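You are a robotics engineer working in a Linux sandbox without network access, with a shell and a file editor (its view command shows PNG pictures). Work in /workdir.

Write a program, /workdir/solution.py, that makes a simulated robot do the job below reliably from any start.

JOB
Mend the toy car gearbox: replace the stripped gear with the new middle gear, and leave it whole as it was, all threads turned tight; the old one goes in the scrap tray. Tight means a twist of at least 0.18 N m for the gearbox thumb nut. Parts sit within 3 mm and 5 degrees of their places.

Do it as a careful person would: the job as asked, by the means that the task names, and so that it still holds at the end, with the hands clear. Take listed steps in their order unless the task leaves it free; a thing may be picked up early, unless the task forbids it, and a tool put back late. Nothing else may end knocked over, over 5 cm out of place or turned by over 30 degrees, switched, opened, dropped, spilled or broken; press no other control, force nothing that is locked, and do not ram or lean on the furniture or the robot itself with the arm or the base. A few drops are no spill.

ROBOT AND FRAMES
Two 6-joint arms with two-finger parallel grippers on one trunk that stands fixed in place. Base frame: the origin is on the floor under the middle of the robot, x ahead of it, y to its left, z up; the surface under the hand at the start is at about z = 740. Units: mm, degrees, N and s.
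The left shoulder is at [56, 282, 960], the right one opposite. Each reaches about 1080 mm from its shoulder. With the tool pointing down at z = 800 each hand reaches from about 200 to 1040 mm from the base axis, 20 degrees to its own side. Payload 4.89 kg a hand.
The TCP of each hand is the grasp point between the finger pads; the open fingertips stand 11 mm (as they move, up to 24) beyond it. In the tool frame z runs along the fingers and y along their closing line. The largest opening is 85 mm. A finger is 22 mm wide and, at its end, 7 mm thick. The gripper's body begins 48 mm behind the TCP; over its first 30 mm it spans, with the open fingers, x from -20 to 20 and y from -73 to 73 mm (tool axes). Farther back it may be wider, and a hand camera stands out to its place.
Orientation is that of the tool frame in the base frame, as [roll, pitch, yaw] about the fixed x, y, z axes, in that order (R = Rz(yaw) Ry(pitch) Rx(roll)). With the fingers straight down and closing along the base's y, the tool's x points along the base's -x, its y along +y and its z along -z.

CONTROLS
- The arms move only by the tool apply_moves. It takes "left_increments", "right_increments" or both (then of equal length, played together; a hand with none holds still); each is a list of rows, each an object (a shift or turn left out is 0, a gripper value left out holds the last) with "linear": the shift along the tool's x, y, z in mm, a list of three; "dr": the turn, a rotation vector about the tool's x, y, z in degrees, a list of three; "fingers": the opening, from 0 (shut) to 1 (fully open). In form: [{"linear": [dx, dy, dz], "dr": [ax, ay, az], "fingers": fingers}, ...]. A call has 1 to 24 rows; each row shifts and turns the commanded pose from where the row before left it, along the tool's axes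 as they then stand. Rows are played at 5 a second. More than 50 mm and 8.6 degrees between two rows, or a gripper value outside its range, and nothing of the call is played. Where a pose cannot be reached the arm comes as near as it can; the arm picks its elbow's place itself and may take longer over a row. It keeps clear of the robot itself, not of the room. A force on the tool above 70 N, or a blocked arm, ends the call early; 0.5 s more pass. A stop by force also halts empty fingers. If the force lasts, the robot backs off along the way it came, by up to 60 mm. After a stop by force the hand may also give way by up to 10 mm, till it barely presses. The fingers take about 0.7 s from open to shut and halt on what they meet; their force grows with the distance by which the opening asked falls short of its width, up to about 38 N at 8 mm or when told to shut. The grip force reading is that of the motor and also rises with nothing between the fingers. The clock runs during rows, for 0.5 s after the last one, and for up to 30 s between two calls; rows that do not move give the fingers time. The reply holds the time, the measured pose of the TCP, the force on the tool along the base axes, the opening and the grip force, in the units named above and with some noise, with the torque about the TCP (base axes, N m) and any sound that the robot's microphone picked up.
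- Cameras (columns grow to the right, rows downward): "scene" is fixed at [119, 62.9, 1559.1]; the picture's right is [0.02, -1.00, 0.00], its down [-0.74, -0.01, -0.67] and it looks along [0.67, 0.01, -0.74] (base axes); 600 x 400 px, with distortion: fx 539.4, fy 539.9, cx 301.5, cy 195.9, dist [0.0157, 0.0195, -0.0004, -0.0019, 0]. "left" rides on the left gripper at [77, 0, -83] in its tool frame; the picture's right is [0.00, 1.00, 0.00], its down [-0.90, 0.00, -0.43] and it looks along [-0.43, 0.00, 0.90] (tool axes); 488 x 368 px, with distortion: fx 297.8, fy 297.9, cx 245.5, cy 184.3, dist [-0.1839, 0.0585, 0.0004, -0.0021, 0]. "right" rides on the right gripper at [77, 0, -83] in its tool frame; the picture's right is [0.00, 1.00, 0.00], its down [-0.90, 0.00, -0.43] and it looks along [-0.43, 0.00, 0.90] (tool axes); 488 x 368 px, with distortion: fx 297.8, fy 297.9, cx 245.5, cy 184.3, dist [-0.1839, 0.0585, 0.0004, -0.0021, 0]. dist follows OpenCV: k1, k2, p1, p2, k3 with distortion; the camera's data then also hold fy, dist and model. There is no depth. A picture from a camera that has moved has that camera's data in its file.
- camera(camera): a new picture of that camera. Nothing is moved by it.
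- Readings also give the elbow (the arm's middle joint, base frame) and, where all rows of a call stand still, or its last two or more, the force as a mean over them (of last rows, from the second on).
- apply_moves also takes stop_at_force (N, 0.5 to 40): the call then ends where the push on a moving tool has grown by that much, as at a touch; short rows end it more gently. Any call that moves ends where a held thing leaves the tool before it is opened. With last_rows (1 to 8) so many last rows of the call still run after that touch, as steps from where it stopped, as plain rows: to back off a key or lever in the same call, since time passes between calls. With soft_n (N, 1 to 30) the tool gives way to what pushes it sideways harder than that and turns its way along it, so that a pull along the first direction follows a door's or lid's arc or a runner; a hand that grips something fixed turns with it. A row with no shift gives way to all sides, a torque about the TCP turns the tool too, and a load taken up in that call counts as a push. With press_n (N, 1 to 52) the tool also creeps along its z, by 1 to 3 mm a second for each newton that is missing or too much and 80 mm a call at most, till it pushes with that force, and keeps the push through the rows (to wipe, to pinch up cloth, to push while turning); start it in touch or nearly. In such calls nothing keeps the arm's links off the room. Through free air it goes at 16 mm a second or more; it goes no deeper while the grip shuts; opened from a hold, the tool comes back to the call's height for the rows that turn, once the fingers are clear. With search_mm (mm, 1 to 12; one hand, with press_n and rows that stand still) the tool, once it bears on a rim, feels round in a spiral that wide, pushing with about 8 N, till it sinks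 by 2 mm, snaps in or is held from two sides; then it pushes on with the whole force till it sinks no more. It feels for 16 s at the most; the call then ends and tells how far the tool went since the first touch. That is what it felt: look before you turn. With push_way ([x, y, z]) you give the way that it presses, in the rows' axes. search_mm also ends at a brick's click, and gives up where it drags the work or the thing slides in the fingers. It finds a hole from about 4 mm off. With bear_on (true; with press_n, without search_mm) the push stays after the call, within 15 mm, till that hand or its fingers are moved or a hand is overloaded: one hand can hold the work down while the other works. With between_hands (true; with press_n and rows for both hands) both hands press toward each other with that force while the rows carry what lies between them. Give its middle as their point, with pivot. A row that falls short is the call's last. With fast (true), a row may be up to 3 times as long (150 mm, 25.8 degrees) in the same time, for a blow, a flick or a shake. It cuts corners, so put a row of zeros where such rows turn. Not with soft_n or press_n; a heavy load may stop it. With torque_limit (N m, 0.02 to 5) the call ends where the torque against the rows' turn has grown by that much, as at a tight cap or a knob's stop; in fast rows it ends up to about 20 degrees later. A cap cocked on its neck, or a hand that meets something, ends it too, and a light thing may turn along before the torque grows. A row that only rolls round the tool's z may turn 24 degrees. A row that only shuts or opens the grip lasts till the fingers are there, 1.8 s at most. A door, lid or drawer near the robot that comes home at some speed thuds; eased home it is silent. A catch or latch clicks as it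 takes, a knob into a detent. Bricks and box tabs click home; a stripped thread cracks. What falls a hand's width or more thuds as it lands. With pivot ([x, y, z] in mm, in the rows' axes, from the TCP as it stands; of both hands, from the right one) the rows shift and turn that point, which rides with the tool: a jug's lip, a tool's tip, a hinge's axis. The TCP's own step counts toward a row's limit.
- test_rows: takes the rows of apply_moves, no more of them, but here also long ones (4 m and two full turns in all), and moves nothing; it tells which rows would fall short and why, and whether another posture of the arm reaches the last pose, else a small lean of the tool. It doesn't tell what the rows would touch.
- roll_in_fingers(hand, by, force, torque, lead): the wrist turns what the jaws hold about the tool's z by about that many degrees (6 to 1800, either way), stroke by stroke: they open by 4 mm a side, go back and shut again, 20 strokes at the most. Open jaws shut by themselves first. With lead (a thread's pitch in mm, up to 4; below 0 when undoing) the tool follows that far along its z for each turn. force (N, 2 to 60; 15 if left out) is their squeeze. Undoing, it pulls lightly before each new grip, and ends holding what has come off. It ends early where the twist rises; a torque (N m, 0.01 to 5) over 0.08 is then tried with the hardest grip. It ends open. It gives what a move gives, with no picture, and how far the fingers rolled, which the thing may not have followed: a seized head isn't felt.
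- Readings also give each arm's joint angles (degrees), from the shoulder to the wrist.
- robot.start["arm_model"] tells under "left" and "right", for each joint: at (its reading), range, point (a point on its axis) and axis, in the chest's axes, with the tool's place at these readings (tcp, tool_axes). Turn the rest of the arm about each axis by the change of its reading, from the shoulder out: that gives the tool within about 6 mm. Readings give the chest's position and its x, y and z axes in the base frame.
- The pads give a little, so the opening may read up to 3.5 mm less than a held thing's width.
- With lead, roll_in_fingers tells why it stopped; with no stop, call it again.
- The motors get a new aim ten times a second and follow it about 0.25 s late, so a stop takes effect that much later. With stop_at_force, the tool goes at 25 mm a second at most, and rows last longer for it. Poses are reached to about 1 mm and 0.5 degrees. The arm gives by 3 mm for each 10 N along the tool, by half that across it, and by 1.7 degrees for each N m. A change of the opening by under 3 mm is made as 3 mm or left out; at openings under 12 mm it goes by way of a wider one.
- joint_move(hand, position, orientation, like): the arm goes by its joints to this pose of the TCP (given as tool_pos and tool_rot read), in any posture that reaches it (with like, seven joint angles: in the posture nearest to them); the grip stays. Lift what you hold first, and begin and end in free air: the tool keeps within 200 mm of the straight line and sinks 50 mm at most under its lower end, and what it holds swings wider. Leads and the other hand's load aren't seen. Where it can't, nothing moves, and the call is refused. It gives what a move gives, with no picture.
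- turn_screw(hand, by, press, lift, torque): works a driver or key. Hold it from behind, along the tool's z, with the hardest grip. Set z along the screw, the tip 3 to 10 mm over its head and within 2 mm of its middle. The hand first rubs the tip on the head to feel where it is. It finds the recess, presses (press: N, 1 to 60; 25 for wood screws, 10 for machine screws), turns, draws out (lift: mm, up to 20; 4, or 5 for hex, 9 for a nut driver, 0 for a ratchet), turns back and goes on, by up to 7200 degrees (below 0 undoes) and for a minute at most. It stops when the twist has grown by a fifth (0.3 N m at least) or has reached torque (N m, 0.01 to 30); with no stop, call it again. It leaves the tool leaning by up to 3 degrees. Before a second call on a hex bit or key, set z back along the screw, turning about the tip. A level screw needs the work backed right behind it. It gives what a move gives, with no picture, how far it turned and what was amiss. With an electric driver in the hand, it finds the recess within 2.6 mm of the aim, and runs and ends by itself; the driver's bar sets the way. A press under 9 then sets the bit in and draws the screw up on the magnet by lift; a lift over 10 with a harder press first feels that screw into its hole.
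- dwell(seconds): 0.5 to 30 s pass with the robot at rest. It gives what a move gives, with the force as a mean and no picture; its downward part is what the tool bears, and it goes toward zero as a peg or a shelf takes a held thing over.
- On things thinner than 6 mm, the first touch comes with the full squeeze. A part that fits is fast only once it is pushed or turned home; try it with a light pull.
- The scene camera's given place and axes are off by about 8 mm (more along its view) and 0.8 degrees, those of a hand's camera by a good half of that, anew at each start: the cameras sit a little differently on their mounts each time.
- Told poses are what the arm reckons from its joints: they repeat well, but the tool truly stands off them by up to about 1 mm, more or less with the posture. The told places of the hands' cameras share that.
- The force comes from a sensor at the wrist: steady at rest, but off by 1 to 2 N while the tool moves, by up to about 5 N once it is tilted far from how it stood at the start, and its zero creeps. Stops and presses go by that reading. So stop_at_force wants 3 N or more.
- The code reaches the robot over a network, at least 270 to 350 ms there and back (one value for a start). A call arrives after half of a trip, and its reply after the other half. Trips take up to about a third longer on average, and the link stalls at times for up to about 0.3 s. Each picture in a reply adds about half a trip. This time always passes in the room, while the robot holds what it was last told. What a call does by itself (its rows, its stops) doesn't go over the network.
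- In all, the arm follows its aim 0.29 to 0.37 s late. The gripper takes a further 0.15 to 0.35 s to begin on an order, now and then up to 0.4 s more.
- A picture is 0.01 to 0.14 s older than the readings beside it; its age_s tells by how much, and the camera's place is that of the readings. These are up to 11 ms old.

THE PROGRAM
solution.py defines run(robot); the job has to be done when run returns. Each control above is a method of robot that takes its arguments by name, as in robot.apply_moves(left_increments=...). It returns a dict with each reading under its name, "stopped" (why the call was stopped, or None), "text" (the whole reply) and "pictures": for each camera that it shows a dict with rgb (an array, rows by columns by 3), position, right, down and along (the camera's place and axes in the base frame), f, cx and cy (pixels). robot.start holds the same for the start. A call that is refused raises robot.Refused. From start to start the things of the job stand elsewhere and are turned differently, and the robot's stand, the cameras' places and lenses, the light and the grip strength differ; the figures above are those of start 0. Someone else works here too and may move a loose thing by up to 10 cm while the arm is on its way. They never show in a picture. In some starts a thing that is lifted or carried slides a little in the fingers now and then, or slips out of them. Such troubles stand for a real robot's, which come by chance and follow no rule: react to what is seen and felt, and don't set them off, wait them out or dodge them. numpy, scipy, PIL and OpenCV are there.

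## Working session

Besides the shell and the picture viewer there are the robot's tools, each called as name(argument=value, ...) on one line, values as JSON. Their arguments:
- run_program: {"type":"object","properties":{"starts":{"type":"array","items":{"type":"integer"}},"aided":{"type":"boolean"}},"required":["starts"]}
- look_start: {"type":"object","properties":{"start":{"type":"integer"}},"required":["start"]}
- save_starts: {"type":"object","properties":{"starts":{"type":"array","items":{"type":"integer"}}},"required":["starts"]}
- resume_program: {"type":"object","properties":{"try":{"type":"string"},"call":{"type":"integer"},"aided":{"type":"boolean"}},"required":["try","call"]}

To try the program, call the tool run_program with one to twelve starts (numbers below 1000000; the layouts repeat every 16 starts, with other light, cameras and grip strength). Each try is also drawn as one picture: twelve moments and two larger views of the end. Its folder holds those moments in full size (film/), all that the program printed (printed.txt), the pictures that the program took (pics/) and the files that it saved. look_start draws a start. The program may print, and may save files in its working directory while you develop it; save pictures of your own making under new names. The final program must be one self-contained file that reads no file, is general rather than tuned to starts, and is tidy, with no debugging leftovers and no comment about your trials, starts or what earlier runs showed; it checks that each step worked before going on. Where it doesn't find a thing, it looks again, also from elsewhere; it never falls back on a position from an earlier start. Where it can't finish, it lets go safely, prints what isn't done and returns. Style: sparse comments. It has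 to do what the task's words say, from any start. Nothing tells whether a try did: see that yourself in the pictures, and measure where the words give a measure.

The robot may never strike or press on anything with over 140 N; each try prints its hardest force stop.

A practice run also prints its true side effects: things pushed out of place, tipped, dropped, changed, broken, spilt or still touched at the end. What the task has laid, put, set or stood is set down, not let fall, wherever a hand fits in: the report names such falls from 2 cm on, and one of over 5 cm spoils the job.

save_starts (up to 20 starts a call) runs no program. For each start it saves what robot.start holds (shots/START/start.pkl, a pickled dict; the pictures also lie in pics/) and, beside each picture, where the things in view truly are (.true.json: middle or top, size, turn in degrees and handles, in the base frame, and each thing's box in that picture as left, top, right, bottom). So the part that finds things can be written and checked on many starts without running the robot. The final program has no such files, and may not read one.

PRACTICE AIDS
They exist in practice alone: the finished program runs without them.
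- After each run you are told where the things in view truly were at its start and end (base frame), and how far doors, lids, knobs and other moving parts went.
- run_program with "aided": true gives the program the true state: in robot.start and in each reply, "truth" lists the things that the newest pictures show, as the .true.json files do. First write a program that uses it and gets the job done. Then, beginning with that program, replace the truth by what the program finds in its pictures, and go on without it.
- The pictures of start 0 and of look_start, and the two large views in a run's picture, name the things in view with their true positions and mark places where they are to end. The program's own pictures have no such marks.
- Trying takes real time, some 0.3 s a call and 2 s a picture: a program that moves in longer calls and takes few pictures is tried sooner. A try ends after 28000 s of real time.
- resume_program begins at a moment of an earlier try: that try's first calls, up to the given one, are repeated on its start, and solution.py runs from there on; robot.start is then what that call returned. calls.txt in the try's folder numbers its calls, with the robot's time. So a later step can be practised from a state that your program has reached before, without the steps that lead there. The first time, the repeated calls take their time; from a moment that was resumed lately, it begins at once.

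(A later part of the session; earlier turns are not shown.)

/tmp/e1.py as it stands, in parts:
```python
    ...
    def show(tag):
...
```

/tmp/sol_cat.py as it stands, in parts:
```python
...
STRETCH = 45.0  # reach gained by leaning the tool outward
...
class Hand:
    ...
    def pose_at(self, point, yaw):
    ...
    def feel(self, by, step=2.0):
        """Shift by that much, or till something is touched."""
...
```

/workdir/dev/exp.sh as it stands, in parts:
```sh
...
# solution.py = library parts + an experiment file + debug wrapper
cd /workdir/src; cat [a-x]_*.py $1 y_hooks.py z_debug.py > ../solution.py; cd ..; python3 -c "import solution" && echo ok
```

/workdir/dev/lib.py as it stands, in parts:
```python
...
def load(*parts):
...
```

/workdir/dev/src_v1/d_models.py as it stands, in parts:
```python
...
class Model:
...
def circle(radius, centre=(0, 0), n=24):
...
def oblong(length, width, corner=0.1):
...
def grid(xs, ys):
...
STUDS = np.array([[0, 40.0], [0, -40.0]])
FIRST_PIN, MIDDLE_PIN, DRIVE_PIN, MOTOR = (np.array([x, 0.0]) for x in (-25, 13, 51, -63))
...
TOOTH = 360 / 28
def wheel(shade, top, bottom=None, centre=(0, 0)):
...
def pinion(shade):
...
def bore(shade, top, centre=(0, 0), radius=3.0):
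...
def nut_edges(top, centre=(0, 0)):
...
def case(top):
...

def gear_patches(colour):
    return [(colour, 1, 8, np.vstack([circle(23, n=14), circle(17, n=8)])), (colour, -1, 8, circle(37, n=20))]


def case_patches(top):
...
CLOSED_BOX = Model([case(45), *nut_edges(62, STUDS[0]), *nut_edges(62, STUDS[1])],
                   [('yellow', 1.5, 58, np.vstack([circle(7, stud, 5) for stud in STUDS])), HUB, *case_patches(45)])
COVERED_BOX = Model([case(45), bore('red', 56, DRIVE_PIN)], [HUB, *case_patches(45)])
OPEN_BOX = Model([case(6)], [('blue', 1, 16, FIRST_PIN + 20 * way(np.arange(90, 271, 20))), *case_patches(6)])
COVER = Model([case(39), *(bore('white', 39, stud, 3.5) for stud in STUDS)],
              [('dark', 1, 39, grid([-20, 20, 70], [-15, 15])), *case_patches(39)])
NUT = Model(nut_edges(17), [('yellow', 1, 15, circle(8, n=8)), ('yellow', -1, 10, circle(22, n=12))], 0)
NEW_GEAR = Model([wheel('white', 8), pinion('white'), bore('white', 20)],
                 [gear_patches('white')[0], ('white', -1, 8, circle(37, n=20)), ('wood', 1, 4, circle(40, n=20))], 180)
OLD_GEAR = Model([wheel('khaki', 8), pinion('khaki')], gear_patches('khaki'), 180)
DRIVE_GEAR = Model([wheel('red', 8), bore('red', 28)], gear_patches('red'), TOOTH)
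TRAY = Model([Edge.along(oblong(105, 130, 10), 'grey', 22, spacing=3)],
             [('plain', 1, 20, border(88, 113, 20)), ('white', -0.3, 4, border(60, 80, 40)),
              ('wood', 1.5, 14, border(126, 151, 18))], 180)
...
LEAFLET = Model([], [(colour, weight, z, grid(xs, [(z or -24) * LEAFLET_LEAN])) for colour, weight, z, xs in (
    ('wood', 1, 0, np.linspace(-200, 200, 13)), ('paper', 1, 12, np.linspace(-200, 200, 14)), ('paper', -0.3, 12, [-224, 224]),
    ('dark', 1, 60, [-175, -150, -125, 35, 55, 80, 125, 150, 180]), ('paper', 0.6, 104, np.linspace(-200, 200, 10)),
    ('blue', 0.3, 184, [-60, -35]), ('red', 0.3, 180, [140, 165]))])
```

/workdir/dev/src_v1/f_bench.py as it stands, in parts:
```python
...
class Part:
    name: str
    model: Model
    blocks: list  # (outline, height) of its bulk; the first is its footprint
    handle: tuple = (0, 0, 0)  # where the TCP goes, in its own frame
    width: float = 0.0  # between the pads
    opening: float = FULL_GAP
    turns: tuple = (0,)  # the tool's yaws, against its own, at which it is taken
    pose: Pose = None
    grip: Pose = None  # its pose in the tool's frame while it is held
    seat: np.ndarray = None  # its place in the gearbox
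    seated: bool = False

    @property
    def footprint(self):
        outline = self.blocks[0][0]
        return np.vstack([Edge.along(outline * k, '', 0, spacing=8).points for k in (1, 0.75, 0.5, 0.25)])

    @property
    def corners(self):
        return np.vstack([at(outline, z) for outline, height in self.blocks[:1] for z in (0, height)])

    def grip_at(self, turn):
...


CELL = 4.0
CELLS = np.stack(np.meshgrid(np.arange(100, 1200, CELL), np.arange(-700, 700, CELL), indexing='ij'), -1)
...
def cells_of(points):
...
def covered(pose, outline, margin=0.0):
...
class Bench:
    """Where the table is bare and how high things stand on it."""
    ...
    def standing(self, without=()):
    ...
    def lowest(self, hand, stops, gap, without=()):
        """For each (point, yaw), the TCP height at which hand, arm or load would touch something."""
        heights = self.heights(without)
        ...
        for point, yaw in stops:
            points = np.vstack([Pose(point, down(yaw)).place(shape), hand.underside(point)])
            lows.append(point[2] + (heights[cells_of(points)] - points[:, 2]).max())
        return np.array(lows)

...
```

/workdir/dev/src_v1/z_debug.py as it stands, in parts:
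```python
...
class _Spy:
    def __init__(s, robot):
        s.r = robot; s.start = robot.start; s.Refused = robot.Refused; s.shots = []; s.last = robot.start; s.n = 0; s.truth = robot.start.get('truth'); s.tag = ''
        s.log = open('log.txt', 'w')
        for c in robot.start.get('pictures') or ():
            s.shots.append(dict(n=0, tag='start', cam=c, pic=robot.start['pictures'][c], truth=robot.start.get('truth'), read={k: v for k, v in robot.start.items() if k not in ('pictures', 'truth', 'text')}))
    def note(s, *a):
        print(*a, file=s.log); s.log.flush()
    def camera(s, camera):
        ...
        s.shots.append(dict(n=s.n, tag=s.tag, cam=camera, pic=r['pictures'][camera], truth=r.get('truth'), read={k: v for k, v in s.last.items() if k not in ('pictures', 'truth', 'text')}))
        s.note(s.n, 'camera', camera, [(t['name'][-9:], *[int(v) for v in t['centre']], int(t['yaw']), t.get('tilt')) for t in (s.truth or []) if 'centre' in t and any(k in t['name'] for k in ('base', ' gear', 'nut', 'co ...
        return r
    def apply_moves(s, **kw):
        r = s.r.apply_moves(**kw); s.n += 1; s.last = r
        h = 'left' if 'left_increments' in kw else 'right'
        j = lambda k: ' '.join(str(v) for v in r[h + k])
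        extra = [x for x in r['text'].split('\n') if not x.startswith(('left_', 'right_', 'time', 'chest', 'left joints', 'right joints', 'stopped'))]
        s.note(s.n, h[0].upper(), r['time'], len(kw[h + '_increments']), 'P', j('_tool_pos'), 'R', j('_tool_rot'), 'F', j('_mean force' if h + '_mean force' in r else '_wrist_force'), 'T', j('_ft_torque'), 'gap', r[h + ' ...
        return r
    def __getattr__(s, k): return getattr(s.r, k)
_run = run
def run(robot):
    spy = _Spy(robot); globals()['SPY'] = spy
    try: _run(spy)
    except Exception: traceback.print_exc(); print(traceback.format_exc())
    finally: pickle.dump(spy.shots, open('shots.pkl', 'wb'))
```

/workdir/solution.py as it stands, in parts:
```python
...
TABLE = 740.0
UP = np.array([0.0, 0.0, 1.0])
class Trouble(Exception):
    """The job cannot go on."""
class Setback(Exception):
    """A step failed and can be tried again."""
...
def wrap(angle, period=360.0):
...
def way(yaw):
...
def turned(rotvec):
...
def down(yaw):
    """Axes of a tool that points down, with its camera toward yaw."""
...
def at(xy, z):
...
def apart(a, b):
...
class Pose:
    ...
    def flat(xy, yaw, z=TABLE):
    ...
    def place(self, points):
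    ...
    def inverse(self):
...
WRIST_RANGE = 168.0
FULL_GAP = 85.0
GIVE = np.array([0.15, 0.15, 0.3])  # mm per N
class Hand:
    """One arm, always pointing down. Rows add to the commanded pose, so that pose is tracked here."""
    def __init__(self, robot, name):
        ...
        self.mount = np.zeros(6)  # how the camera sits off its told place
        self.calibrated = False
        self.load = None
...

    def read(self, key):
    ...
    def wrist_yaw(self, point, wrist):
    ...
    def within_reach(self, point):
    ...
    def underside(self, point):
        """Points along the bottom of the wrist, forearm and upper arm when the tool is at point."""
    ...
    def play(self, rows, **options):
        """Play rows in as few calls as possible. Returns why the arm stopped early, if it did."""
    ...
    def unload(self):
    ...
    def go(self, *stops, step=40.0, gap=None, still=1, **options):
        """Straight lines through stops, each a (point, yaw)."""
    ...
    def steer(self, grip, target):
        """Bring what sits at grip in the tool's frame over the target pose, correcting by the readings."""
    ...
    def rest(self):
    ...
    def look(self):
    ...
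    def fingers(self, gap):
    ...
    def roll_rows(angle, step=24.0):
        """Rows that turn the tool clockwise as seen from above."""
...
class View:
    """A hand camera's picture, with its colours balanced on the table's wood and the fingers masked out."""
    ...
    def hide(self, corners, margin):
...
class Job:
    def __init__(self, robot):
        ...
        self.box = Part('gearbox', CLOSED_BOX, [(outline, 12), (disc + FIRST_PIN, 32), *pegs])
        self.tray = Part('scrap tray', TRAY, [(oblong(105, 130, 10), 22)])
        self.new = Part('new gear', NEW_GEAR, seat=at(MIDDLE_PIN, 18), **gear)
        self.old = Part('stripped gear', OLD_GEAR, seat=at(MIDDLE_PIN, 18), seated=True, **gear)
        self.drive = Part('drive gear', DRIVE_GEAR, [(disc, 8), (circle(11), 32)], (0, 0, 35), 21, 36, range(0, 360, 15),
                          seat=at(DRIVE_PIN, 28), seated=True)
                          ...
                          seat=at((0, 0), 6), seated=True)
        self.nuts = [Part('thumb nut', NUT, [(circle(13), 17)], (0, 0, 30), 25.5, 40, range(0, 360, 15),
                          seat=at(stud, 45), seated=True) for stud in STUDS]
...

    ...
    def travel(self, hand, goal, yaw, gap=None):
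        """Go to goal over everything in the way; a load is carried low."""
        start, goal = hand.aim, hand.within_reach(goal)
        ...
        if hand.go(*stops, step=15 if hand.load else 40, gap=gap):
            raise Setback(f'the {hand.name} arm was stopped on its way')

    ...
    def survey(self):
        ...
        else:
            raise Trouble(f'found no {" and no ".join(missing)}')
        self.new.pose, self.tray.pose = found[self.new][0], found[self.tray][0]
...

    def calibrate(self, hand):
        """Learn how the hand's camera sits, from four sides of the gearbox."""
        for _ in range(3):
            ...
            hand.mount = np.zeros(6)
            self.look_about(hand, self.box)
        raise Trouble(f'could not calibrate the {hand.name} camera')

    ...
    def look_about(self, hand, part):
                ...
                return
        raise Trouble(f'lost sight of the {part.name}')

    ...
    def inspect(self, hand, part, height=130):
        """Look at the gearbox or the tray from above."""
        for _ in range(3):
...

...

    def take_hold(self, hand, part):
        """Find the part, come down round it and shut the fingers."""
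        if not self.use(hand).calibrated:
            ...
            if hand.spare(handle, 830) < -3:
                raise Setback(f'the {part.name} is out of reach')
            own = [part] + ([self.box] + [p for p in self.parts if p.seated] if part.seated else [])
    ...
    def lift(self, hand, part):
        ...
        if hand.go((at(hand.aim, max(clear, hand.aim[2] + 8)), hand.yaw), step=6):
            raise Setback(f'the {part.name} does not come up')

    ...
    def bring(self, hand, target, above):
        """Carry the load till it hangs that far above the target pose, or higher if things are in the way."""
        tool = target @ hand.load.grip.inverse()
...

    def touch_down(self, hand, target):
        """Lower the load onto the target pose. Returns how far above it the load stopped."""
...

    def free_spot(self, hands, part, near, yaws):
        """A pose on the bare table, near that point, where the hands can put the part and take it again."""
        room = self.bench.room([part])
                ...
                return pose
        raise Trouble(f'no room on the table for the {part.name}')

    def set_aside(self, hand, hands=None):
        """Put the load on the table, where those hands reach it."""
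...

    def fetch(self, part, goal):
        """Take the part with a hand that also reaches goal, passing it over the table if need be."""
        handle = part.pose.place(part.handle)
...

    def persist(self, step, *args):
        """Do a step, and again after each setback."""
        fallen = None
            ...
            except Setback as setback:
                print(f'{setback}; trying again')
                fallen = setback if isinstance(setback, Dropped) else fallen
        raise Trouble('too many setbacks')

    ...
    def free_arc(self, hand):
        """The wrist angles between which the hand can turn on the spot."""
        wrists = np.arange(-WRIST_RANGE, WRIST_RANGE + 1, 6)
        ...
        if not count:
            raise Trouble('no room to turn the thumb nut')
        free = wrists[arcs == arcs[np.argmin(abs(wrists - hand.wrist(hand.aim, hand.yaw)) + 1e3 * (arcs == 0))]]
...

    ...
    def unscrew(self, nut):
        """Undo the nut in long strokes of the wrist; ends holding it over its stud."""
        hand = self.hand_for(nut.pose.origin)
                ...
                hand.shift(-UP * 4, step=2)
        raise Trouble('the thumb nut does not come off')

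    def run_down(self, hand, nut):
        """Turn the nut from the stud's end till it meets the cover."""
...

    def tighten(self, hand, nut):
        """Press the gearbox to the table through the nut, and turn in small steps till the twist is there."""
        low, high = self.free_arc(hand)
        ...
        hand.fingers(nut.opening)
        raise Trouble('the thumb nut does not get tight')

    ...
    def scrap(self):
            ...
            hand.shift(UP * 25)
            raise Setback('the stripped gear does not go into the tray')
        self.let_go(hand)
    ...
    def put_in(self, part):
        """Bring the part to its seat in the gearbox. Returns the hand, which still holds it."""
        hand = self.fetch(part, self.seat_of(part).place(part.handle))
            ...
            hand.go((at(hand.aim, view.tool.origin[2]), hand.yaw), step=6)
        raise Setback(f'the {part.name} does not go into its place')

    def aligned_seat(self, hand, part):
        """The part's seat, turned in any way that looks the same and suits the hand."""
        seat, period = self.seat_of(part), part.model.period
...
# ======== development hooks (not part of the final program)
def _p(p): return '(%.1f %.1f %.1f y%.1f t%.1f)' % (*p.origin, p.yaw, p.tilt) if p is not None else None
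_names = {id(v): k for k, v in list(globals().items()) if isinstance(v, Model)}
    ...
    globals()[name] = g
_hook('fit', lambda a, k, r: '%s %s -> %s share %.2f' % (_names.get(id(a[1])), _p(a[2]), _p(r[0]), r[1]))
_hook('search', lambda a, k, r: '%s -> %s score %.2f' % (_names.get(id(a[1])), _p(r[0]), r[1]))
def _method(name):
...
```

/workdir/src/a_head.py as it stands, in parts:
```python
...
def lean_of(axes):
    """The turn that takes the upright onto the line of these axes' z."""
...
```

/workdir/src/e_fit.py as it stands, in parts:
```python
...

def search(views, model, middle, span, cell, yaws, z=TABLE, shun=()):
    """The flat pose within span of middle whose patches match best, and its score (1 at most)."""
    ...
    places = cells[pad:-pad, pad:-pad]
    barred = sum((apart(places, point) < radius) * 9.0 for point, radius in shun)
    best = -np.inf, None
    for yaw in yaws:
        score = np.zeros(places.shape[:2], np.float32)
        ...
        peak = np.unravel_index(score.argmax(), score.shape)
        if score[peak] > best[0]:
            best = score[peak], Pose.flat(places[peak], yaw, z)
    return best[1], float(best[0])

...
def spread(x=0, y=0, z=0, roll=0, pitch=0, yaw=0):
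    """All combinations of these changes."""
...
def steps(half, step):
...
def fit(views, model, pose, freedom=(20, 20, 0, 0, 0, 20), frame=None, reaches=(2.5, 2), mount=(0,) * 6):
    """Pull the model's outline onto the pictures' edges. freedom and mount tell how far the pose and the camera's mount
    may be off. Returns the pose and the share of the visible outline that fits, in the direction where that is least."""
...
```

```bash
cd /workdir && python3 - <<'E'
p='src/d_models.py'; s=open(p).read()
s=s.replace('''def gear_patches(colour):
    return [(colour, 1, 8, np.vstack([circle(23, n=14), circle(17, n=8)])), (colour, -1, 8, circle(37, n=20))]
''','''def rings(*radii):
    return np.vstack([circle(radius, n=16) for radius in radii])


def gear_patches(colour):
    return [(colour, 1, 4, rings(16, 23, 27)), (colour, -1, 4, rings(32, 36))]
''')
a=s.index("COVER = Model("); b=s.index("TRAY = Model(")
s=s[:a]+'''COVER = Model([case(39), *(bore('white', 39, stud, 3.5) for stud in STUDS)],
              [('dark', 1, 39, grid([-20, 20, 70], [-15, 15])), *case_patches(39)])
NUT = Model(nut_edges(17), [('yellow', 1, 10, rings(7, 11)), ('yellow', -1, 10, rings(16, 20))], 0)
NEW_GEAR = Model([wheel('white', 8), pinion('white'), bore('white', 20)], gear_patches('white'), 180)
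LONE_GEAR = Model([], [('white', 1, 8, rings(17, 23)), ('white', -1, 8, rings(37)), ('wood', 1, 4, rings(40))])
OLD_GEAR = Model([wheel('khaki', 8, 0)], gear_patches('khaki'), TOOTH)
DRIVE_GEAR = Model([wheel('red', 8), bore('red', 28)], gear_patches('red'), TOOTH)
'''+s[b:]
open(p,'w').write(s)

p='src/e_fit.py'; s=open(p).read()
s=s.replace("def search(views, model, middle, span, cell, yaws, z=TABLE, shun=()):","def search(views, model, middle, span, cell, yaws, z=TABLE, allowed=None):")
s=s.replace("    barred = sum((apart(places, point) < radius) * 9.0 for point, radius in shun)\n","    barred = 0 if allowed is None else 9 * ~allowed[cells_of(places)]\n")
s=s.replace("""    best = -np.inf, None
""","""    found = None, -np.inf
""").replace("""        if score[peak] > best[0]:
            best = score[peak], Pose.flat(places[peak], yaw, z)
    return best[1], float(best[0])""","""        if score[peak] > found[1]:
            found = Pose.flat(places[peak], yaw, z), float(score[peak])
    return found""")
s+='''

def refine(views, model, pose):
    """Fit a level pose that is known to a few mm."""
    if model.edges[0].shade in ('dark', 'grey'):
        return fit(views, model, pose, reaches=(8, 5, 3, 2))
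    spins = steps(TOOTH / 2, TOOTH / 8) if model.period else 0
    pose = best(contrast, views, model, pose, spread(steps(3, 0.75), steps(3, 0.75), yaw=spins))[0]
    if model.period > TOOTH:
        pose = fit(views, model, pose, reaches=(2,))[0]
        pose = best(contrast, views, model, pose, spread(yaw=np.arange(-7, 7) * TOOTH))[0]
    return fit(views, model, pose, (20, 20, 0, 0, 0, 20 if model.period else 0))


def tumble(views, model, pose):
    """Let a level pose rise, sink and lean till the patches match best."""
    five = steps(2, 1)
    changes = spread(2 * five, 2 * five, 4 * five, 9 * five, 9 * five, steps(4, 4) if model.period == 360 else 0)
    for scale in (1, 1, 0.5, 0.25):
        pose, score = best(likeness, views, model, pose, changes * scale)
    return pose, score
'''
open(p,'w').write(s)

p='src/f_bench.py'; s=open(p).read()
s=s.replace("""    seated: bool = False
""","""    seated: bool = False
    astray: bool = False  # not known to lie level where pose says
    undone: float = 0.0  # a nut's turn from its seat
""")
s=s.replace("""            points = np.vstack([Pose(point, down(yaw)).place(shape), hand.underside(point)])
""","""            tool = hand.pose_at(point, yaw)
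            points = np.vstack([tool.place(shape), hand.underside(tool)])
""")
s+='''
    def places_for(self, part):
        """The cells where the part can be, leaving out where its twin is."""
        places = self.bare.copy()
        for other in self.standing([part]):
            if other.model is part.model:
                places &= apart(CELLS, other.pose.origin) > 16
        return places
'''
open(p,'w').write(s)
E
cat > src/g_job.py <<'E'


# ---------------------------------------------------------------- the job

HIGH = 1150.0
SURVEYS = [[(480, 330, 90), (430, 90, 180), (730, 110, 90)], [(620, 300, 180), (600, 0, 135), (760, 300, 45)]]
HOVER = 42.0
PITCH = 1.0
THREAD = 2160.0  # a nut's turn between its seat and the end of its stud
TIGHT = 0.27  # N m: well over the twist asked for, as it eases off after each step


class Job:
    def __init__(self, robot):
        self.hands = [Hand(robot, name) for name in ('left', 'right')]
        self.views = [View(hand, robot.start['pictures'][hand.name]) for hand in self.hands]
        outline, disc = oblong(178, 104, 4), circle(30)
        pegs = [(circle(6, stud), 53) for stud in STUDS] + [(circle(5, DRIVE_PIN), 52), (circle(5, MIDDLE_PIN), 42)]
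        gear = dict(blocks=[(disc, 8), (circle(12), 20)], handle=(0, 0, 34), width=23, opening=36, turns=range(18, 360, 36))
        self.box = Part('gearbox', CLOSED_BOX, [(outline, 12), (disc + FIRST_PIN, 32), *pegs])
        self.tray = Part('scrap tray', TRAY, [(oblong(105, 130, 10), 22)])
        self.new = Part('new gear', NEW_GEAR, seat=at(MIDDLE_PIN, 18), **gear)
        self.old = Part('stripped gear', OLD_GEAR, seat=at(MIDDLE_PIN, 18), seated=True, **gear)
        self.drive = Part('drive gear', DRIVE_GEAR, [(disc, 8), (circle(11), 32)], (0, 0, 35), 21, 36, range(0, 360, 15),
                          seat=at(DRIVE_PIN, 28), seated=True)
        self.cover = Part('cover', COVER, [(outline, 39), (circle(19, MOTOR), 98)], (*MOTOR, 72), 36.5, 58, range(0, 360, 15),
                          seat=at((0, 0), 6), seated=True)
        self.nuts = [Part('thumb nut', NUT, [(circle(13), 17)], (0, 0, 30), 25.5, 40, range(0, 360, 15),
                          seat=at(stud, 45), seated=True) for stud in STUDS]
        self.loose = [self.cover, self.new, self.old, self.drive, *self.nuts]
        self.parts = [self.box, self.tray, *self.loose]
        self.bench = self.leaflet = self.main = None
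        self.busy = list(self.hands)

    @property
    def assembly(self):
        return [self.box] + [part for part in self.loose if part.seated]

    # ---- moving

    def withdraw(self, hand):
        hand.lean = np.zeros(3)
        clear = hand.within_reach(at(hand.aim, max(hand.aim[2], 900)), STRETCH)
        hand.go((clear, hand.yaw), (hand.within_reach(at(hand.aim, HIGH)), hand.yaw), (at((400, 520 * hand.side), HIGH), 180))
        self.busy = [other for other in self.busy if other is not hand]

    def use(self, hand):
        for other in self.busy:
            if other is not hand:
                self.withdraw(other)
        self.busy = [hand]
        return hand

    def hand_for(self, *points):
        """The main hand if it reaches all the points, else the other if that does, else the one nearer to the first."""
        for hand in sorted(self.hands, key=lambda hand: hand is not self.main):
            if min(map(hand.spare, points)) > 0:
                return hand
        return max(self.hands, key=lambda hand: hand.spare(points[0]))

    def travel(self, hand, goal, yaw, gap=None):
        """Go to goal over everything in the way; a load is carried low."""
        start = self.use(hand).aim
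        first, last = (hand.wrist_yaw(p, hand.wrist(p, a)) for p, a in ((start, hand.yaw), (goal, yaw)))
        n = int(max(apart(start, goal) / 12, abs(last - first) / 7.5)) + 2
        points, yaws = np.linspace(start, goal, n), np.linspace(first, last, n)
        need = ndimage.maximum_filter1d(self.bench.lowest(hand, zip(points, yaws), max(gap or 0, hand.gap)) + 11, 3)
        if hand.load:
            run = apart(points, start)
            points[:, 2] = np.maximum(start[2] - run, goal[2] - run[::-1])
        z = np.maximum(points[:, 2], np.minimum(np.maximum.accumulate(need), np.maximum.accumulate(need[::-1])[::-1]))
        stops = [(hand.within_reach(at(point, height), STRETCH), a) for point, height, a in zip(points, z, yaws)]
        if not hand.load and abs(last - first) / n < 2.5:
            stops = stops[:-1:3] + stops[-1:]
        if hand.go(*stops, step=15 if hand.load else 40, gap=gap):
            raise Setback(f'the {hand.name} arm was stopped on its way')

    def best_yaw(self, hand, point, yaws, gap, without=(), liked=None):
        """Of the yaws, one that the wrist allows and that leaves room at point, near the liked (yaw, period)."""
        yaws = np.array([yaw for yaw in yaws if abs(hand.wrist(point, yaw)) < WRIST_RANGE - 10])
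        room = point[2] - self.bench.lowest(hand, [(point, yaw) for yaw in yaws], gap, without)
        effort = abs(hand.wrist(point, yaws) - hand.wrist(hand.aim, hand.yaw)) / 400
        if liked:
            effort = effort + abs(wrap(yaws - liked[0], liked[1])) / 15
        return yaws[np.argmax(np.minimum(room, 4) * 3 - effort)]

    # ---- seeing

    def seat_of(self, part):
        return self.box.pose @ Pose(part.seat, np.eye(3))

    def found(self, part, pose):
        part.pose, part.astray = pose, False
        if part is self.box:
            for seated in self.assembly[1:]:
                seated.pose = self.seat_of(seated)

    def survey(self):
        wanted = [(self.box, CLOSED_BOX, np.arange(0, 360, 5)), (self.new, LONE_GEAR, [0]), (self.tray, TRAY, np.arange(0, 180, 5))]
        middle, span = np.array([650.0, 0]), (420, 480)
        for stands in SURVEYS:
            for hand in self.hands:
                self.use(hand).go((hand.within_reach(at(hand.aim, HIGH)), hand.yaw))
                for x, y, yaw in stands:
                    hand.go((hand.within_reach(at((x, y * hand.side), HIGH)), yaw * hand.side))
                    self.views.append(hand.look())
            seen = {part: search(self.views, model, middle, span, 4, yaws) for part, model, yaws in wanted}
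            missing = [part.name for part, (_, score) in seen.items() if score < 0.35]
            if not missing:
                break
        else:
            raise Trouble(f'found no {" and no ".join(missing)}')
        for part, (pose, _) in seen.items():
            self.found(part, pose)
        leaflet, score = search(self.views, LEAFLET, middle, span, 6, np.arange(0, 360, 2))
        self.leaflet = leaflet if score > 0.3 else None
        self.bench = Bench(self.views, self.parts, self.leaflet)
        self.main = max(self.hands, key=lambda hand: min(hand.spare(part.pose.place(part.handle)) for part in self.assembly[1:]))
        self.bench = Bench(self.views + self.calibrate(self.main), self.parts, self.leaflet)
        self.box.model = COVERED_BOX

    def views_round(self, hand, middle, yaws, heights):
        """Pictures of a place from several sides."""
        views = []
        wrists = sorted(np.clip(hand.wrist(middle, yaws), -WRIST_RANGE, WRIST_RANGE))
        for wrist, z in zip(wrists[::-1] if hand.wrist(hand.aim, hand.yaw) > 0 else wrists, heights):
            self.travel(hand, hand.within_reach(at(middle, z)), hand.wrist_yaw(middle, wrist), FULL_GAP)
            views.append(hand.look())
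        return views

    def calibrate(self, hand):
        """Learn how the hand's camera sits, from four sides of the gearbox."""
        for rise in (0, 0, 60):
            was, model = self.box.pose, self.box.model
            views = self.views_round(hand, was.origin, was.yaw + np.arange(0, 360, 90), rise + np.array([870, 930] * 2))
            pose, score = search(views, model, was.origin, 130, 2, np.arange(0, 360, 3))
            if score > 0.3 and apart(pose.origin, was.origin) < 40:
                fitted, share = fit(views, model, pose, reaches=(16, 10, 6, 3, 2), mount=(5, 5, 5, 0.6, 0.6, 0.6))
                if share > 0.45:
                    self.found(self.box, fitted)
                    hand.calibrated = True
                    return views
                hand.mount = np.zeros(6)
            if score > 0.3:
                self.found(self.box, pose)
        raise Trouble(f'could not calibrate the {hand.name} camera')

    def guesses(self, views, part, span, heights=(TABLE,)):
        """The best match of the part's patches near where it was."""
        turn = min(span, 90) if part.model.edges[0].shade in ('dark', 'grey') else 0
        yaws, places = part.pose.yaw + steps(turn, 3), self.bench.places_for(part)
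        return max((search(views, part.model, part.pose.origin, span, 2, yaws, z, places) for z in heights), key=lambda hit: hit[1])

    def spot(self, views, part, span=12):
        """Tells whether the part lies level on the table near where it was, and notes exactly where."""
        starts = self.guesses(views, part, span)[0], Pose.flat(part.pose.origin, part.pose.yaw)
        pose, share = max((refine(views, part.model, start) for start in starts), key=lambda hit: hit[1])
        if share > 0.42:
            self.found(part, pose)
        return share > 0.42

    def look_about(self, hand, part):
        """Find a part that is not where it was. If it does not lie level on the table, it stays astray."""
        hand.lean, part.astray = np.zeros(3), True
        for z, span in ((900, 130), (900, 130), (1020, 300), (900, 130), (1120, 450), (900, 130)):
            was = part.pose.origin
            views = self.views_round(hand, was, hand.wrist_yaw(was, np.array([-120, 0, 120]) + z % 100), [z] * 3)
            if self.spot(views, part, span):
                return
            pose, score = self.guesses(views, part, span, TABLE + np.arange(0, 55, 9) if part.width else (TABLE,))
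            if score > 0.3:
                part.pose = pose
                if part.width and z < 1000 and apart(pose.origin, was) < 35:
                    part.pose = tumble(views, part.model, pose)[0]
                    return
        raise Trouble(f'lost sight of the {part.name}')

    def inspect(self, hand, part):
        """Look at the gearbox or the tray from above."""
        for _ in range(3):
            point = hand.within_reach(at(part.pose.origin, TABLE + 130))
            self.travel(hand, point, self.best_yaw(hand, point, part.pose.yaw + np.arange(0, 360, 45), FULL_GAP), FULL_GAP)
            view = hand.look()
            if self.spot([view], part):
                break
            self.look_about(hand, part)
        return view

    def look_past_load(self, hand):
        """A picture with the load masked out. Measures how the load sits in the fingers."""
        view, part = hand.look(), hand.load
        pose, pads = view.tool @ part.grip, view.tool @ Pose(UP * (3 if part is self.cover else 18), np.eye(3))
        if part is not self.old:
            slides = spread(x=steps(4, 0.8), z=np.arange(-1.5, 8, 1.5), pitch=steps(10, 2) if part.model.period else 0)
            slid = best(contrast, [view], part.model, pose, slides, pads)[0]
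            if np.linalg.norm(slid.place(part.corners) - pose.place(part.corners), axis=1).max() > 3.5:
                pose = slid
            pose = fit([view], part.model, pose, (1, 0.5, 0.7, 0.3, 1, 2 if part.model.period else 0), pads, (3, 2, 2))[0]
            part.grip = view.tool.inverse() @ pose
        view.hide(pose.place(part.corners), 4)
        return view

    # ---- taking and putting

    def hover(self, hand, part):
        """Bring the open fingers over the part's handle, along its axis. Returns their turn against the part."""
        if not hand.calibrated:
            self.calibrate(hand)
        handle, lean = part.pose.place(part.handle), lean_of(part.pose.axes)
        if hand.spare(handle) < -STRETCH:
            raise Setback(f'the {part.name} is out of reach')
        hand.lean = lean * min(1, 30 / max(part.pose.tilt, 1))
        liked = (part.pose.yaw, 360) if part is self.cover else (part.pose.yaw, 180) if part.seated else None
        gap = part.opening + 12 * part.astray
        yaw = self.best_yaw(hand, handle, part.pose.yaw + np.array(part.turns), gap, self.assembly if part.seated else [part], liked)
        self.travel(hand, handle + part.pose.axes[:, 2] * HOVER, yaw, gap)
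        return yaw

    def take_hold(self, hand, part):
        """Find the part, come down round it and shut the fingers."""
        target = self.box if part.seated else part
        for _ in range(4):
            yaw = self.hover(hand, part)
            if part.astray or self.spot([hand.look()], target):
                break
            self.look_about(hand, target)
            if part.astray:
                raise Setback(f'the {part.name} does not lie level')
        turn = min(part.turns, key=lambda turn: abs(wrap(part.pose.yaw + turn - yaw)))
        handle, axis = part.pose.place(part.handle), part.pose.axes[:, 2]
        hand.go((handle + axis * min((hand.aim - handle) @ axis, HOVER), part.pose.yaw + turn), step=15, still=2)
        hand.idle_force = hand.force
        if not hand.feel(handle + 14 * axis - hand.aim, step=5):
            hand.steer(part.grip_at(turn), Pose(part.pose.origin + 14 * axis, part.pose.axes))
            hand.feel(-(18 if part.astray else 14) * axis, step=3)
        if (hand.pose.origin - handle) @ axis < (9 if part.astray else 3.5):
            hand.fingers(0)
            if abs(hand.gap - part.width) < 2.8:
                return
        self.lose_hold(hand, part)

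    def lose_hold(self, hand, part):
        hand.fingers(part.opening + 8)
        hand.shift(UP * HOVER)
        if not (part.seated and part.model is NUT and part.undone < THREAD - 360):
            part.seated, part.astray = False, True
        raise Setback(f'the fingers did not get hold of the {part.name}')

    def lift(self, hand, part):
        grip = hand.pose.inverse() @ part.pose
        grip.origin[1] -= grip.place(part.handle)[1]
        part.grip, part.seated, hand.load = grip, False, part
        if part is self.cover:
            self.box.model = OPEN_BOX
        clear = self.bench.lowest(hand, [(hand.aim, hand.yaw)], hand.gap)[0] + 11
        if hand.go((at(hand.aim, max(clear, hand.aim[2] + 8)), hand.yaw), step=6):
            raise Trouble(f'the {part.name} does not come up')
        hand.lean = np.zeros(3)

    def let_go(self, hand):
        part = hand.unload()
        part.astray = False
        hand.fingers(part.opening)
        hand.shift(UP * HOVER, step=15)

    def bring(self, hand, target, above):
        """Carry the load till it hangs that far above the target pose, or higher if things are in the way."""
        yaw = target.yaw + hand.yaw - (Pose(hand.aim, hand.aim_axes) @ hand.load.grip).yaw
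        offset = hand.pose_at(target.place(hand.load.handle), yaw).axes @ hand.load.grip.origin
        self.travel(hand, target.origin - offset + UP * above, yaw)

    def touch_down(self, hand, target):
        """Lower the load onto the target pose. Returns how far above it the load came to rest."""
        def above():
            return (hand.pose @ hand.load.grip).origin[2] - target.origin[2]
        hand.feel(-UP * (above() + 5))
        return above()

    def free_spot(self, hands, part, near, yaws):
        """A pose on the bare table, near that point, where the hands can put the part and take it again."""
        room = self.bench.room([part])
        if part.model is NUT and self.cover.seated:
            kept = self.free_spot(hands, self.cover, self.box.pose.origin, self.box.pose.yaw + steps(90, 15))
            room = np.minimum(room, ndimage.distance_transform_edt(~covered(kept, self.cover.blocks[0][0])) * CELL)
        places = CELLS[::2, ::2][room[::2, ::2] > 20]
        lanes = np.vstack([np.linspace(self.box.pose.origin, other.pose.origin, 12) for other in (self.new, self.tray)])
        off_lane = ndimage.distance_transform_edt(~np.any([apart(CELLS, point) < 10 for point in lanes], 0)) * CELL
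        options = []
        for yaw in yaws:
            axes = turned(UP * yaw)[:2, :2]
            under = cells_of(places[:, None] + part.footprint @ axes.T)
            margin, lane = room[under].min(1), off_lane[under].min(1)
            spare = np.min([hand.spare(places + axes @ part.handle[:2], 850) for hand in hands], 0)
            cost = (apart(places, near) + abs(yaw - np.median(yaws)) + 5 * np.maximum(38 - margin, 0)
                    + 1.5 * np.maximum(35 - lane, 0) + 2 * np.maximum(40 - spare, 0) + 1e6 * ((margin < 15) | (spare < 0)))
            options += [(cost[k], Pose.flat(places[k], yaw)) for k in np.argsort(cost)[:60:4] if cost[k] < 1e6]
        for _, pose in sorted(options, key=lambda option: option[0]):
            tool = pose @ (part.grip or part.grip_at(0)).inverse()
            if (abs(hands[0].wrist(tool.origin, tool.yaw)) < WRIST_RANGE - 10
                    and self.bench.lowest(hands[0], [(tool.origin, tool.yaw)], part.opening, [part])[0] < tool.origin[2] + 25):
                return pose
        raise Trouble(f'no room on the table for the {part.name}')

    def set_aside(self, hand, *other_hands):
        """Put the load on the table, where those hands reach it too."""
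        part = hand.load
        for attempt in range(3):
            now = hand.pose @ part.grip
            target = self.free_spot([hand, *other_hands], part, now.origin, now.yaw + steps(90, 15 if part is self.cover else 45))
            self.bring(hand, target, 14)
            if self.touch_down(hand, target) < 15 or attempt == 2:
                return self.let_go(hand)
            self.bench.bare &= ~covered(target, part.blocks[0][0])
            hand.shift(UP * 15)

    def fetch(self, part, goal):
        """Take the part with a hand that also reaches goal, passing it over the table if need be."""
        handle = part.pose.place(part.handle)
        hand, giver = self.hand_for(goal, handle), self.hand_for(handle)
        if hand.spare(handle) < 0 and giver is not hand:
            self.take_hold(giver, part)
            self.lift(giver, part)
            self.set_aside(giver, hand)
        self.take_hold(hand, part)
        self.lift(hand, part)
        return hand

    # ---- threads

    def free_arc(self, hand):
        """The wrist angles between which the hand can turn on the spot."""
        wrists = steps(WRIST_RANGE, 6)
        stops = [(hand.aim, hand.wrist_yaw(hand.aim, wrist)) for wrist in wrists]
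        arcs, count = ndimage.label(hand.aim[2] - self.bench.lowest(hand, stops, 36, self.assembly) > 8)
        if not count:
            raise Trouble('no room to turn the thumb nut')
        free = wrists[arcs == arcs[np.argmin(abs(wrists - hand.wrist(hand.aim, hand.yaw)) + 1e3 * (arcs == 0))]]
        return free[0], free[-1]

    def regrip(self, hand, nut, wrist, push):
        """Open, swing the wrist to that angle, shut on the nut and press down. Returns the twist while open."""
        centre = self.seat_of(nut).place(nut.handle) + UP * PITCH * np.clip(nut.undone, 0, THREAD) / 360
        shift = hand.aim_axes.T @ (centre - hand.aim)
        hand.play([{'linear': (shift * UP).tolist()}, {'fingers': 34 / FULL_GAP}, {'linear': (shift * (1 - UP)).tolist()},
                   *roll_rows(hand.wrist(hand.aim, hand.yaw) - wrist), {}, {}])
        hand.idle_force, twist = hand.force, hand.twist
        hand.play([{'fingers': 0}, {'linear': [0, 0, float(push * GIVE[2])]}, {}, {}])
        if abs(hand.gap - nut.width) > 2.8:
            self.lose_hold(hand, nut)
        return twist

    def unscrew(self, hand, nut):
        """Undo the nut in long strokes of the wrist; ends holding it over its stud."""
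        low, high = self.free_arc(hand)
        while nut.undone < THREAD + 1500:
            turn = high - low
            self.regrip(hand, nut, low, -turn / 360 * PITCH / GIVE[2] / 2 if nut.undone else 13)
            if not nut.undone:
                # Pressed down, the gearbox does not turn with the nut while that is tight.
                hand.play(roll_rows(-48, 6) + [{'linear': [0, 0, float(-14 * GIVE[2])]}])
                turn -= 48
            hand.play(roll_rows(-turn))
            nut.undone += high - low
            if nut.undone > THREAD + 200:
                hand.shift(UP * 4, step=2, still=3)
                if hand.push > -1.6:
                    nut.pose = Pose.flat(hand.pose.origin, 0, hand.pose.origin[2] - nut.handle[2])
                    return
                hand.shift(-UP * 4, step=2)
        raise Trouble('the thumb nut does not come off')

    def run_down(self, hand, nut):
        """Turn the nut down its stud till it meets the cover."""
        low, high = self.free_arc(hand)
        while nut.undone > -1200:
            self.regrip(hand, nut, high, 5)
            quick = np.clip(nut.undone - 100, 0, high - low)
            for turn, step in ((quick, 24), (high - low - quick, 5)):
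                before = hand.wrist(hand.aim, hand.yaw)
                stopped = turn and hand.play(roll_rows(turn, step), torque_limit=0.12 if step > 5 else 0.09)
                nut.undone -= before - hand.wrist(hand.aim, hand.yaw)
                if stopped:
                    return
        nut.undone = THREAD
        self.lose_hold(hand, nut)

    def tighten(self, hand, nut):
        """Press the gearbox to the table through the nut, and turn in small steps till the twist is there."""
        low, high = self.free_arc(hand)
        for push in (15, 18, 21):
            zero = self.regrip(hand, nut, min(high, max(hand.wrist(hand.aim, hand.yaw), low + 80)), push)
            for _ in range(8):
                hand.play(roll_rows(8, 4))
                if hand.twist - zero >= TIGHT:
                    hand.play([{}, {}, {'linear': [0, 0, -2]}])
                    hand.fingers(nut.opening)
                    hand.shift(UP * HOVER, step=15)
                    return
        raise Setback('the thumb nut does not get tight')

    # ---- steps

    def remove(self, part):
        if part.seated:
            hand = self.hand_for(part.pose.place(part.handle))
            self.take_hold(hand, part)
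            if part.model is NUT:
                self.unscrew(hand, part)
            self.lift(hand, part)
            self.set_aside(hand)

    def scrapped(self):
        x, y, z = self.tray.pose.inverse().place(self.old.pose.origin)
        return abs(x) < 28 and abs(y) < 40 and z < 12 and self.old.pose.tilt < 20

    def scrap(self):
        if self.scrapped():
            return
        hand = self.fetch(self.old, self.tray.pose.origin)
        point = hand.within_reach(at(self.tray.pose.origin, TABLE + 40), STRETCH)
        self.travel(hand, point + UP * 40, self.best_yaw(hand, point, range(0, 360, 15), self.old.opening, [self.tray]))
        self.spot([self.look_past_load(hand)], self.tray, 110)
        target = Pose.flat(self.tray.pose.origin, (hand.pose @ self.old.grip).yaw, TABLE + 4)
        self.bring(hand, target, 0)
        if self.touch_down(hand, target) > 12:
            hand.shift(UP * 15)
            raise Setback('the stripped gear does not go into the tray')
        self.let_go(hand)
        view = self.inspect(hand, self.tray)
        self.old.pose, score = self.guesses([view], self.old, 30, (TABLE + 4,))
        if score < 0.4 or not self.scrapped():
            self.old.astray = True
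            raise Setback('the stripped gear is not in the tray')

    def aligned_seat(self, hand, part):
        """The part's seat, turned in any way that looks the same and suits the hand."""
        seat = self.seat_of(part)
        if part is self.cover:
            return seat
        turns = np.arange(0, 360, TOOTH if part.model.period else 15)
        if part is self.new:
            turns = turns[abs(wrap(turns, 36)) < 6]
        offset = (hand.pose @ part.grip).yaw - hand.pose.yaw
        yaw = self.best_yaw(hand, seat.place(part.handle), seat.yaw + turns - offset, part.opening, self.assembly,
                            (seat.yaw, 180) if part.model.period else None)
        return Pose.flat(seat.origin, yaw + offset, seat.origin[2])

    def put_in(self, part):
        """Bring the part to its seat in the gearbox. Returns the hand, which still holds it."""
        hand = self.fetch(part, self.seat_of(part).place(part.handle))
        rests = PITCH * THREAD / 360 if part.model is NUT else 0
        for offset in ((0, 0), (0, 0), *circle(1.2, n=4)):
            self.bring(hand, self.aligned_seat(hand, part), 0)
            view = self.look_past_load(hand)
            if (hand.pose @ part.grip).tilt > 4.5:
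                raise Setback(f'the {part.name} has tilted in the fingers')
            if part is not self.cover:
                self.spot([view], self.box)
            target = self.aligned_seat(hand, part)
            target.origin[:2] += offset
            hand.steer(part.grip, target)
            above = self.touch_down(hand, target) - rests
            if -2.5 < above < 2.8:
                return hand
            hand.go((at(hand.aim, view.tool.origin[2]), hand.yaw), step=6)
            if above < 0:
                break
        raise Setback(f'the {part.name} does not go into its place')

    def install(self, part):
        hand = self.put_in(part)
        self.let_go(hand)
        part.seated, yaw = True, part.pose.yaw
        if part is self.cover:
            self.box.model = COVERED_BOX
        view, seat = self.inspect(hand, self.box), self.seat_of(part)
        pose, share = refine([view], part.model, Pose.flat(seat.origin, yaw, seat.origin[2]))
        if share < 0.3 or apart(pose.origin, seat.origin) > 2.5:
            part.seated, part.astray = False, True
            raise Setback(f'the {part.name} does not sit in its place')

    def screw_on(self, nut):
        if nut.seated:
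            hand = self.hand_for(nut.pose.origin)
            self.take_hold(hand, nut)
        else:
            hand = self.put_in(nut)
            hand.unload()
            nut.seated, nut.undone = True, THREAD
        self.run_down(hand, nut)
        if nut.undone > 360:
            raise Setback('the thumb nut binds before its seat')
        self.tighten(hand, nut)
        nut.undone = 0.0
        self.inspect(hand, self.box)

    def tidy(self):
        """After a setback: empty the hands, put what has fallen on the bare table and find the gearbox again."""
        self.free_hands()
        for part in self.loose:
            if part.astray:
                self.look_about(self.hand_for(part.pose.origin), part)
                crowded = self.bench.room([part])[cells_of(part.pose.place(at(part.footprint, 0)))].min() < 10
                if (part.astray or crowded) and not (part is self.old and self.scrapped()):
                    hand = self.hand_for(part.pose.place(part.handle))
                    self.take_hold(hand, part)
                    self.lift(hand, part)
                    self.set_aside(hand)
                part.astray = False
        self.inspect(self.main, self.box)

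    def free_hands(self):
        for hand in self.busy:
            if hand.load:
                self.set_aside(hand)
            elif hand.aim[2] < 870:
                hand.fingers(max(hand.gap, 40))
                hand.shift(UP * HOVER)
            hand.lean = np.zeros(3)

    def persist(self, step, *args):
        """Do a step, and again after each setback."""
        for attempt in range(9):
            try:
                if attempt:
                    self.tidy()
                return step(*args)
            except Setback as setback:
                print(f'{setback}; trying again')
        raise Trouble('too many setbacks')


def run(robot):
    job = Job(robot)
    plan = [('find the parts', job.survey),
            *((f'take off the {part.name}', job.persist, job.remove, part) for part in (*job.nuts, job.cover, job.drive)),
            ('put the stripped gear in the scrap tray', job.persist, job.scrap),
            *((f'fit the {part.name}', job.persist, job.install, part) for part in (job.new, job.drive, job.cover)),
            *(('screw the thumb nut tight', job.persist, job.screw_on, nut) for nut in job.nuts)]
    try:
        while plan:
            _, step, *args = plan[0]
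            step(*args)
            plan.pop(0)
    except (Trouble, Setback, robot.Refused) as trouble:
        print(f'Stopped: {trouble}. Not done: {"; ".join(name for name, *_ in plan)}.')
        try:
            job.free_hands()
        except (Trouble, Setback, robot.Refused) as trouble:
            print(f'Could not set the load down: {trouble}.')
    for hand in job.busy:
        if not hand.load:
            job.withdraw(hand)
E
cat > src/y_hooks.py <<'E'


# ======== development hooks (not part of the final program)
import os, random
INJECT = float(open('/workdir/dev/inject.txt').read()) if False else @INJECT@
def _p(p): return '(%.1f %.1f %.1f y%.1f t%.1f)' % (*p.origin, p.yaw, p.tilt) if p is not None else None
_names = {id(v): k for k, v in list(globals().items()) if isinstance(v, Model)}
def _hook(name, show):
    f = globals()[name]
    def g(*a, **k):
        r = f(*a, **k); SPY.note('   ', name, show(a, k, r)); return r
    globals()[name] = g
_hook('fit', lambda a, k, r: '%s %s -> %s share %.2f' % (_names.get(id(a[1])), _p(a[2]), _p(r[0]), r[1]))
_hook('search', lambda a, k, r: '%s -> %s score %.2f' % (_names.get(id(a[1])), _p(r[0]), r[1]))
_hook('tumble', lambda a, k, r: '%s %s -> %s score %.2f' % (_names.get(id(a[1])), _p(a[2]), _p(r[0]), r[1]))
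def _method(name):
    f = getattr(Job, name)
    def g(self, *a, **k):
        tag = name + ' ' + ' '.join(getattr(x, 'name', '') for x in a if hasattr(x, 'name'))
        SPY.note('>>', tag); old, SPY.tag = SPY.tag, ('calib' if name == 'calibrate' else tag); SPY.job = self
        try:
            r = f(self, *a, **k)
            if name == 'touch_down': SPY.note('    above %.1f' % r)
            return r
        except (Setback, Trouble) as e:
            if not getattr(e, 'told', 0): SPY.note('!!', name, repr(e)); e.told = 1
            raise
        finally: SPY.tag = old
    setattr(Job, name, g)
for _n in ('survey', 'calibrate', 'look_about', 'inspect', 'take_hold', 'lift', 'set_aside', 'unscrew', 'run_down', 'tighten', 'scrap', 'put_in', 'install', 'let_go', 'touch_down', 'tidy', 'stand_up'):
    if hasattr(Job, _n): _method(_n)
_lk = Hand.look
def _lk2(self):
    v = _lk(self); SPY.shots[-1].update(mount=self.mount.copy(), calibrated=self.calibrated)
    if self.load: SPY.shots[-1].update(held=self.load.name, grip=(self.load.grip.origin.copy(), self.load.grip.axes.copy()))
    if hasattr(SPY, 'job'): SPY.shots[-1].update(parts=[(p.name, p.pose and (p.pose.origin.copy(), p.pose.axes.copy()), p.seated, p.astray) for p in SPY.job.parts])
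    return v
Hand.look = _lk2
_tr = Job.travel
def _tr2(self, hand, *a, **k):
    SPY.carry = hand if hand.load else None
    try: return _tr(self, hand, *a, **k)
    finally: SPY.carry = None
Job.travel = _tr2
E
python3 - <<'E'
p='/workdir/src/y_hooks.py'; s=open(p).read()
s=s.replace("import os, random\nINJECT = float(open('/workdir/dev/inject.txt').read()) if False else @INJECT@","import random\nINJECT = @INJECT@"); open(p,'w').write(s)
p='/workdir/src/z_debug.py'; s=open(p).read()
s=s.replace("""        r = s.r.apply_moves(**kw); s.n += 1; s.last = r
        h = 'left' if 'left_increments' in kw else 'right'
""","""        h = 'left' if 'left_increments' in kw else 'right'
        rows = kw[h + '_increments']; drop = s.carry and len(rows) > 6 and s.drops.get(s.key(), 0) < 1 and s.rng.random() < INJECT
        if drop:
            k = s.rng.randrange(0, min(len(rows) - 1, 22)) if s.rng.random() < 0.4 else s.rng.choice(s.near_box(rows)); s.drops[s.key()] = 1
            cut = [dict(x) for x in (rows + [{}] * 4)[:k + 3]]; cut[k]['fingers'] = (s.carry.gap + 4) / 85; kw = {**kw, h + '_increments': cut}
            s.note('## inject', s.carry.load.name, k, len(rows))
        r = s.r.apply_moves(**kw); s.n += 1
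        if drop:
            r = dict(s.r.apply_moves(**{h + '_increments': [{'fingers': 0}, {}]})); s.n += 1; r['stopped'] = 'injected drop'
        s.last = r
""")
s=s.replace("        s.log = open('log.txt', 'w')\n","        s.log = open('log.txt', 'w'); s.carry = None; s.drops = {}; s.rng = random.Random(int(robot.start['pictures']['left']['f'] * 1000) + @SEED@ if robot.start.get('pictures') else 0)\n")
s=s.replace("    def note(s, *a):","""    def key(s): return id(s.carry.load), s.job.new.seated
    def near_box(s, rows):
        p, r, out = s.carry.aim, s.carry.aim_axes, []
        for k, row in enumerate(rows[:22]):
            p = p + r @ np.array(row.get('linear', [0, 0, 0])); r = r @ turned(np.array(row.get('dr', [0, 0, 0])))
            x, y, _ = s.job.box.pose.inverse().place((Pose(p, r) @ s.carry.load.grip).origin); m = 60 if s.carry.load.name == 'cover' else 20
            if abs(x) < 89 + m and abs(y) < 52 + m: out.append(k)
        return out or [0]
    def note(s, *a):""")
s=s.replace("for t in (s.truth or []) if 'centre' in t and any(k in t['name'] for k in ('base', ' gear', 'nut', 'cover', 'tray'))])","for t in (s.truth or []) if 'centre' in t and any(k in t['name'] for k in ('base', 'dle gear', 'ped gear', 've gear', 'nut', 'cover', 'tray'))])")
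s=s.replace("[(t['name'][-9:], *[int(v) for v in t['centre']], int(t['yaw']), t.get('tilt')) for","['%s %d %d %d y%d t%d' % (t['name'].replace('gearbox ', '').replace('thumb ', '')[:5], *t['centre'], t['yaw'], t.get('tilt') or 0) for")
open(p,'w').write(s)
E
cat > dev/build.sh <<'E'
#!/bin/bash
# build.sh final | build.sh [inject probability] [seed]
cd /workdir/src
if [ "$1" = final ]; then cat [a-x]_*.py > ../solution.py; else cat [a-z]_*.py | sed "s/@INJECT@/${1:-0}/; s/@SEED@/${2:-0}/" > ../solution.py; fi
cd ..; python3 -c "import solution" && wc -l solution.py
E
sed -i 's/y_hooks.py z_debug.py > /y_hooks.py z_debug.py | sed "s,@INJECT@,0,; s,@SEED@,0," > /' dev/exp.sh; dev/build.sh 0.5 1
```

```text
1376 solution.py
```

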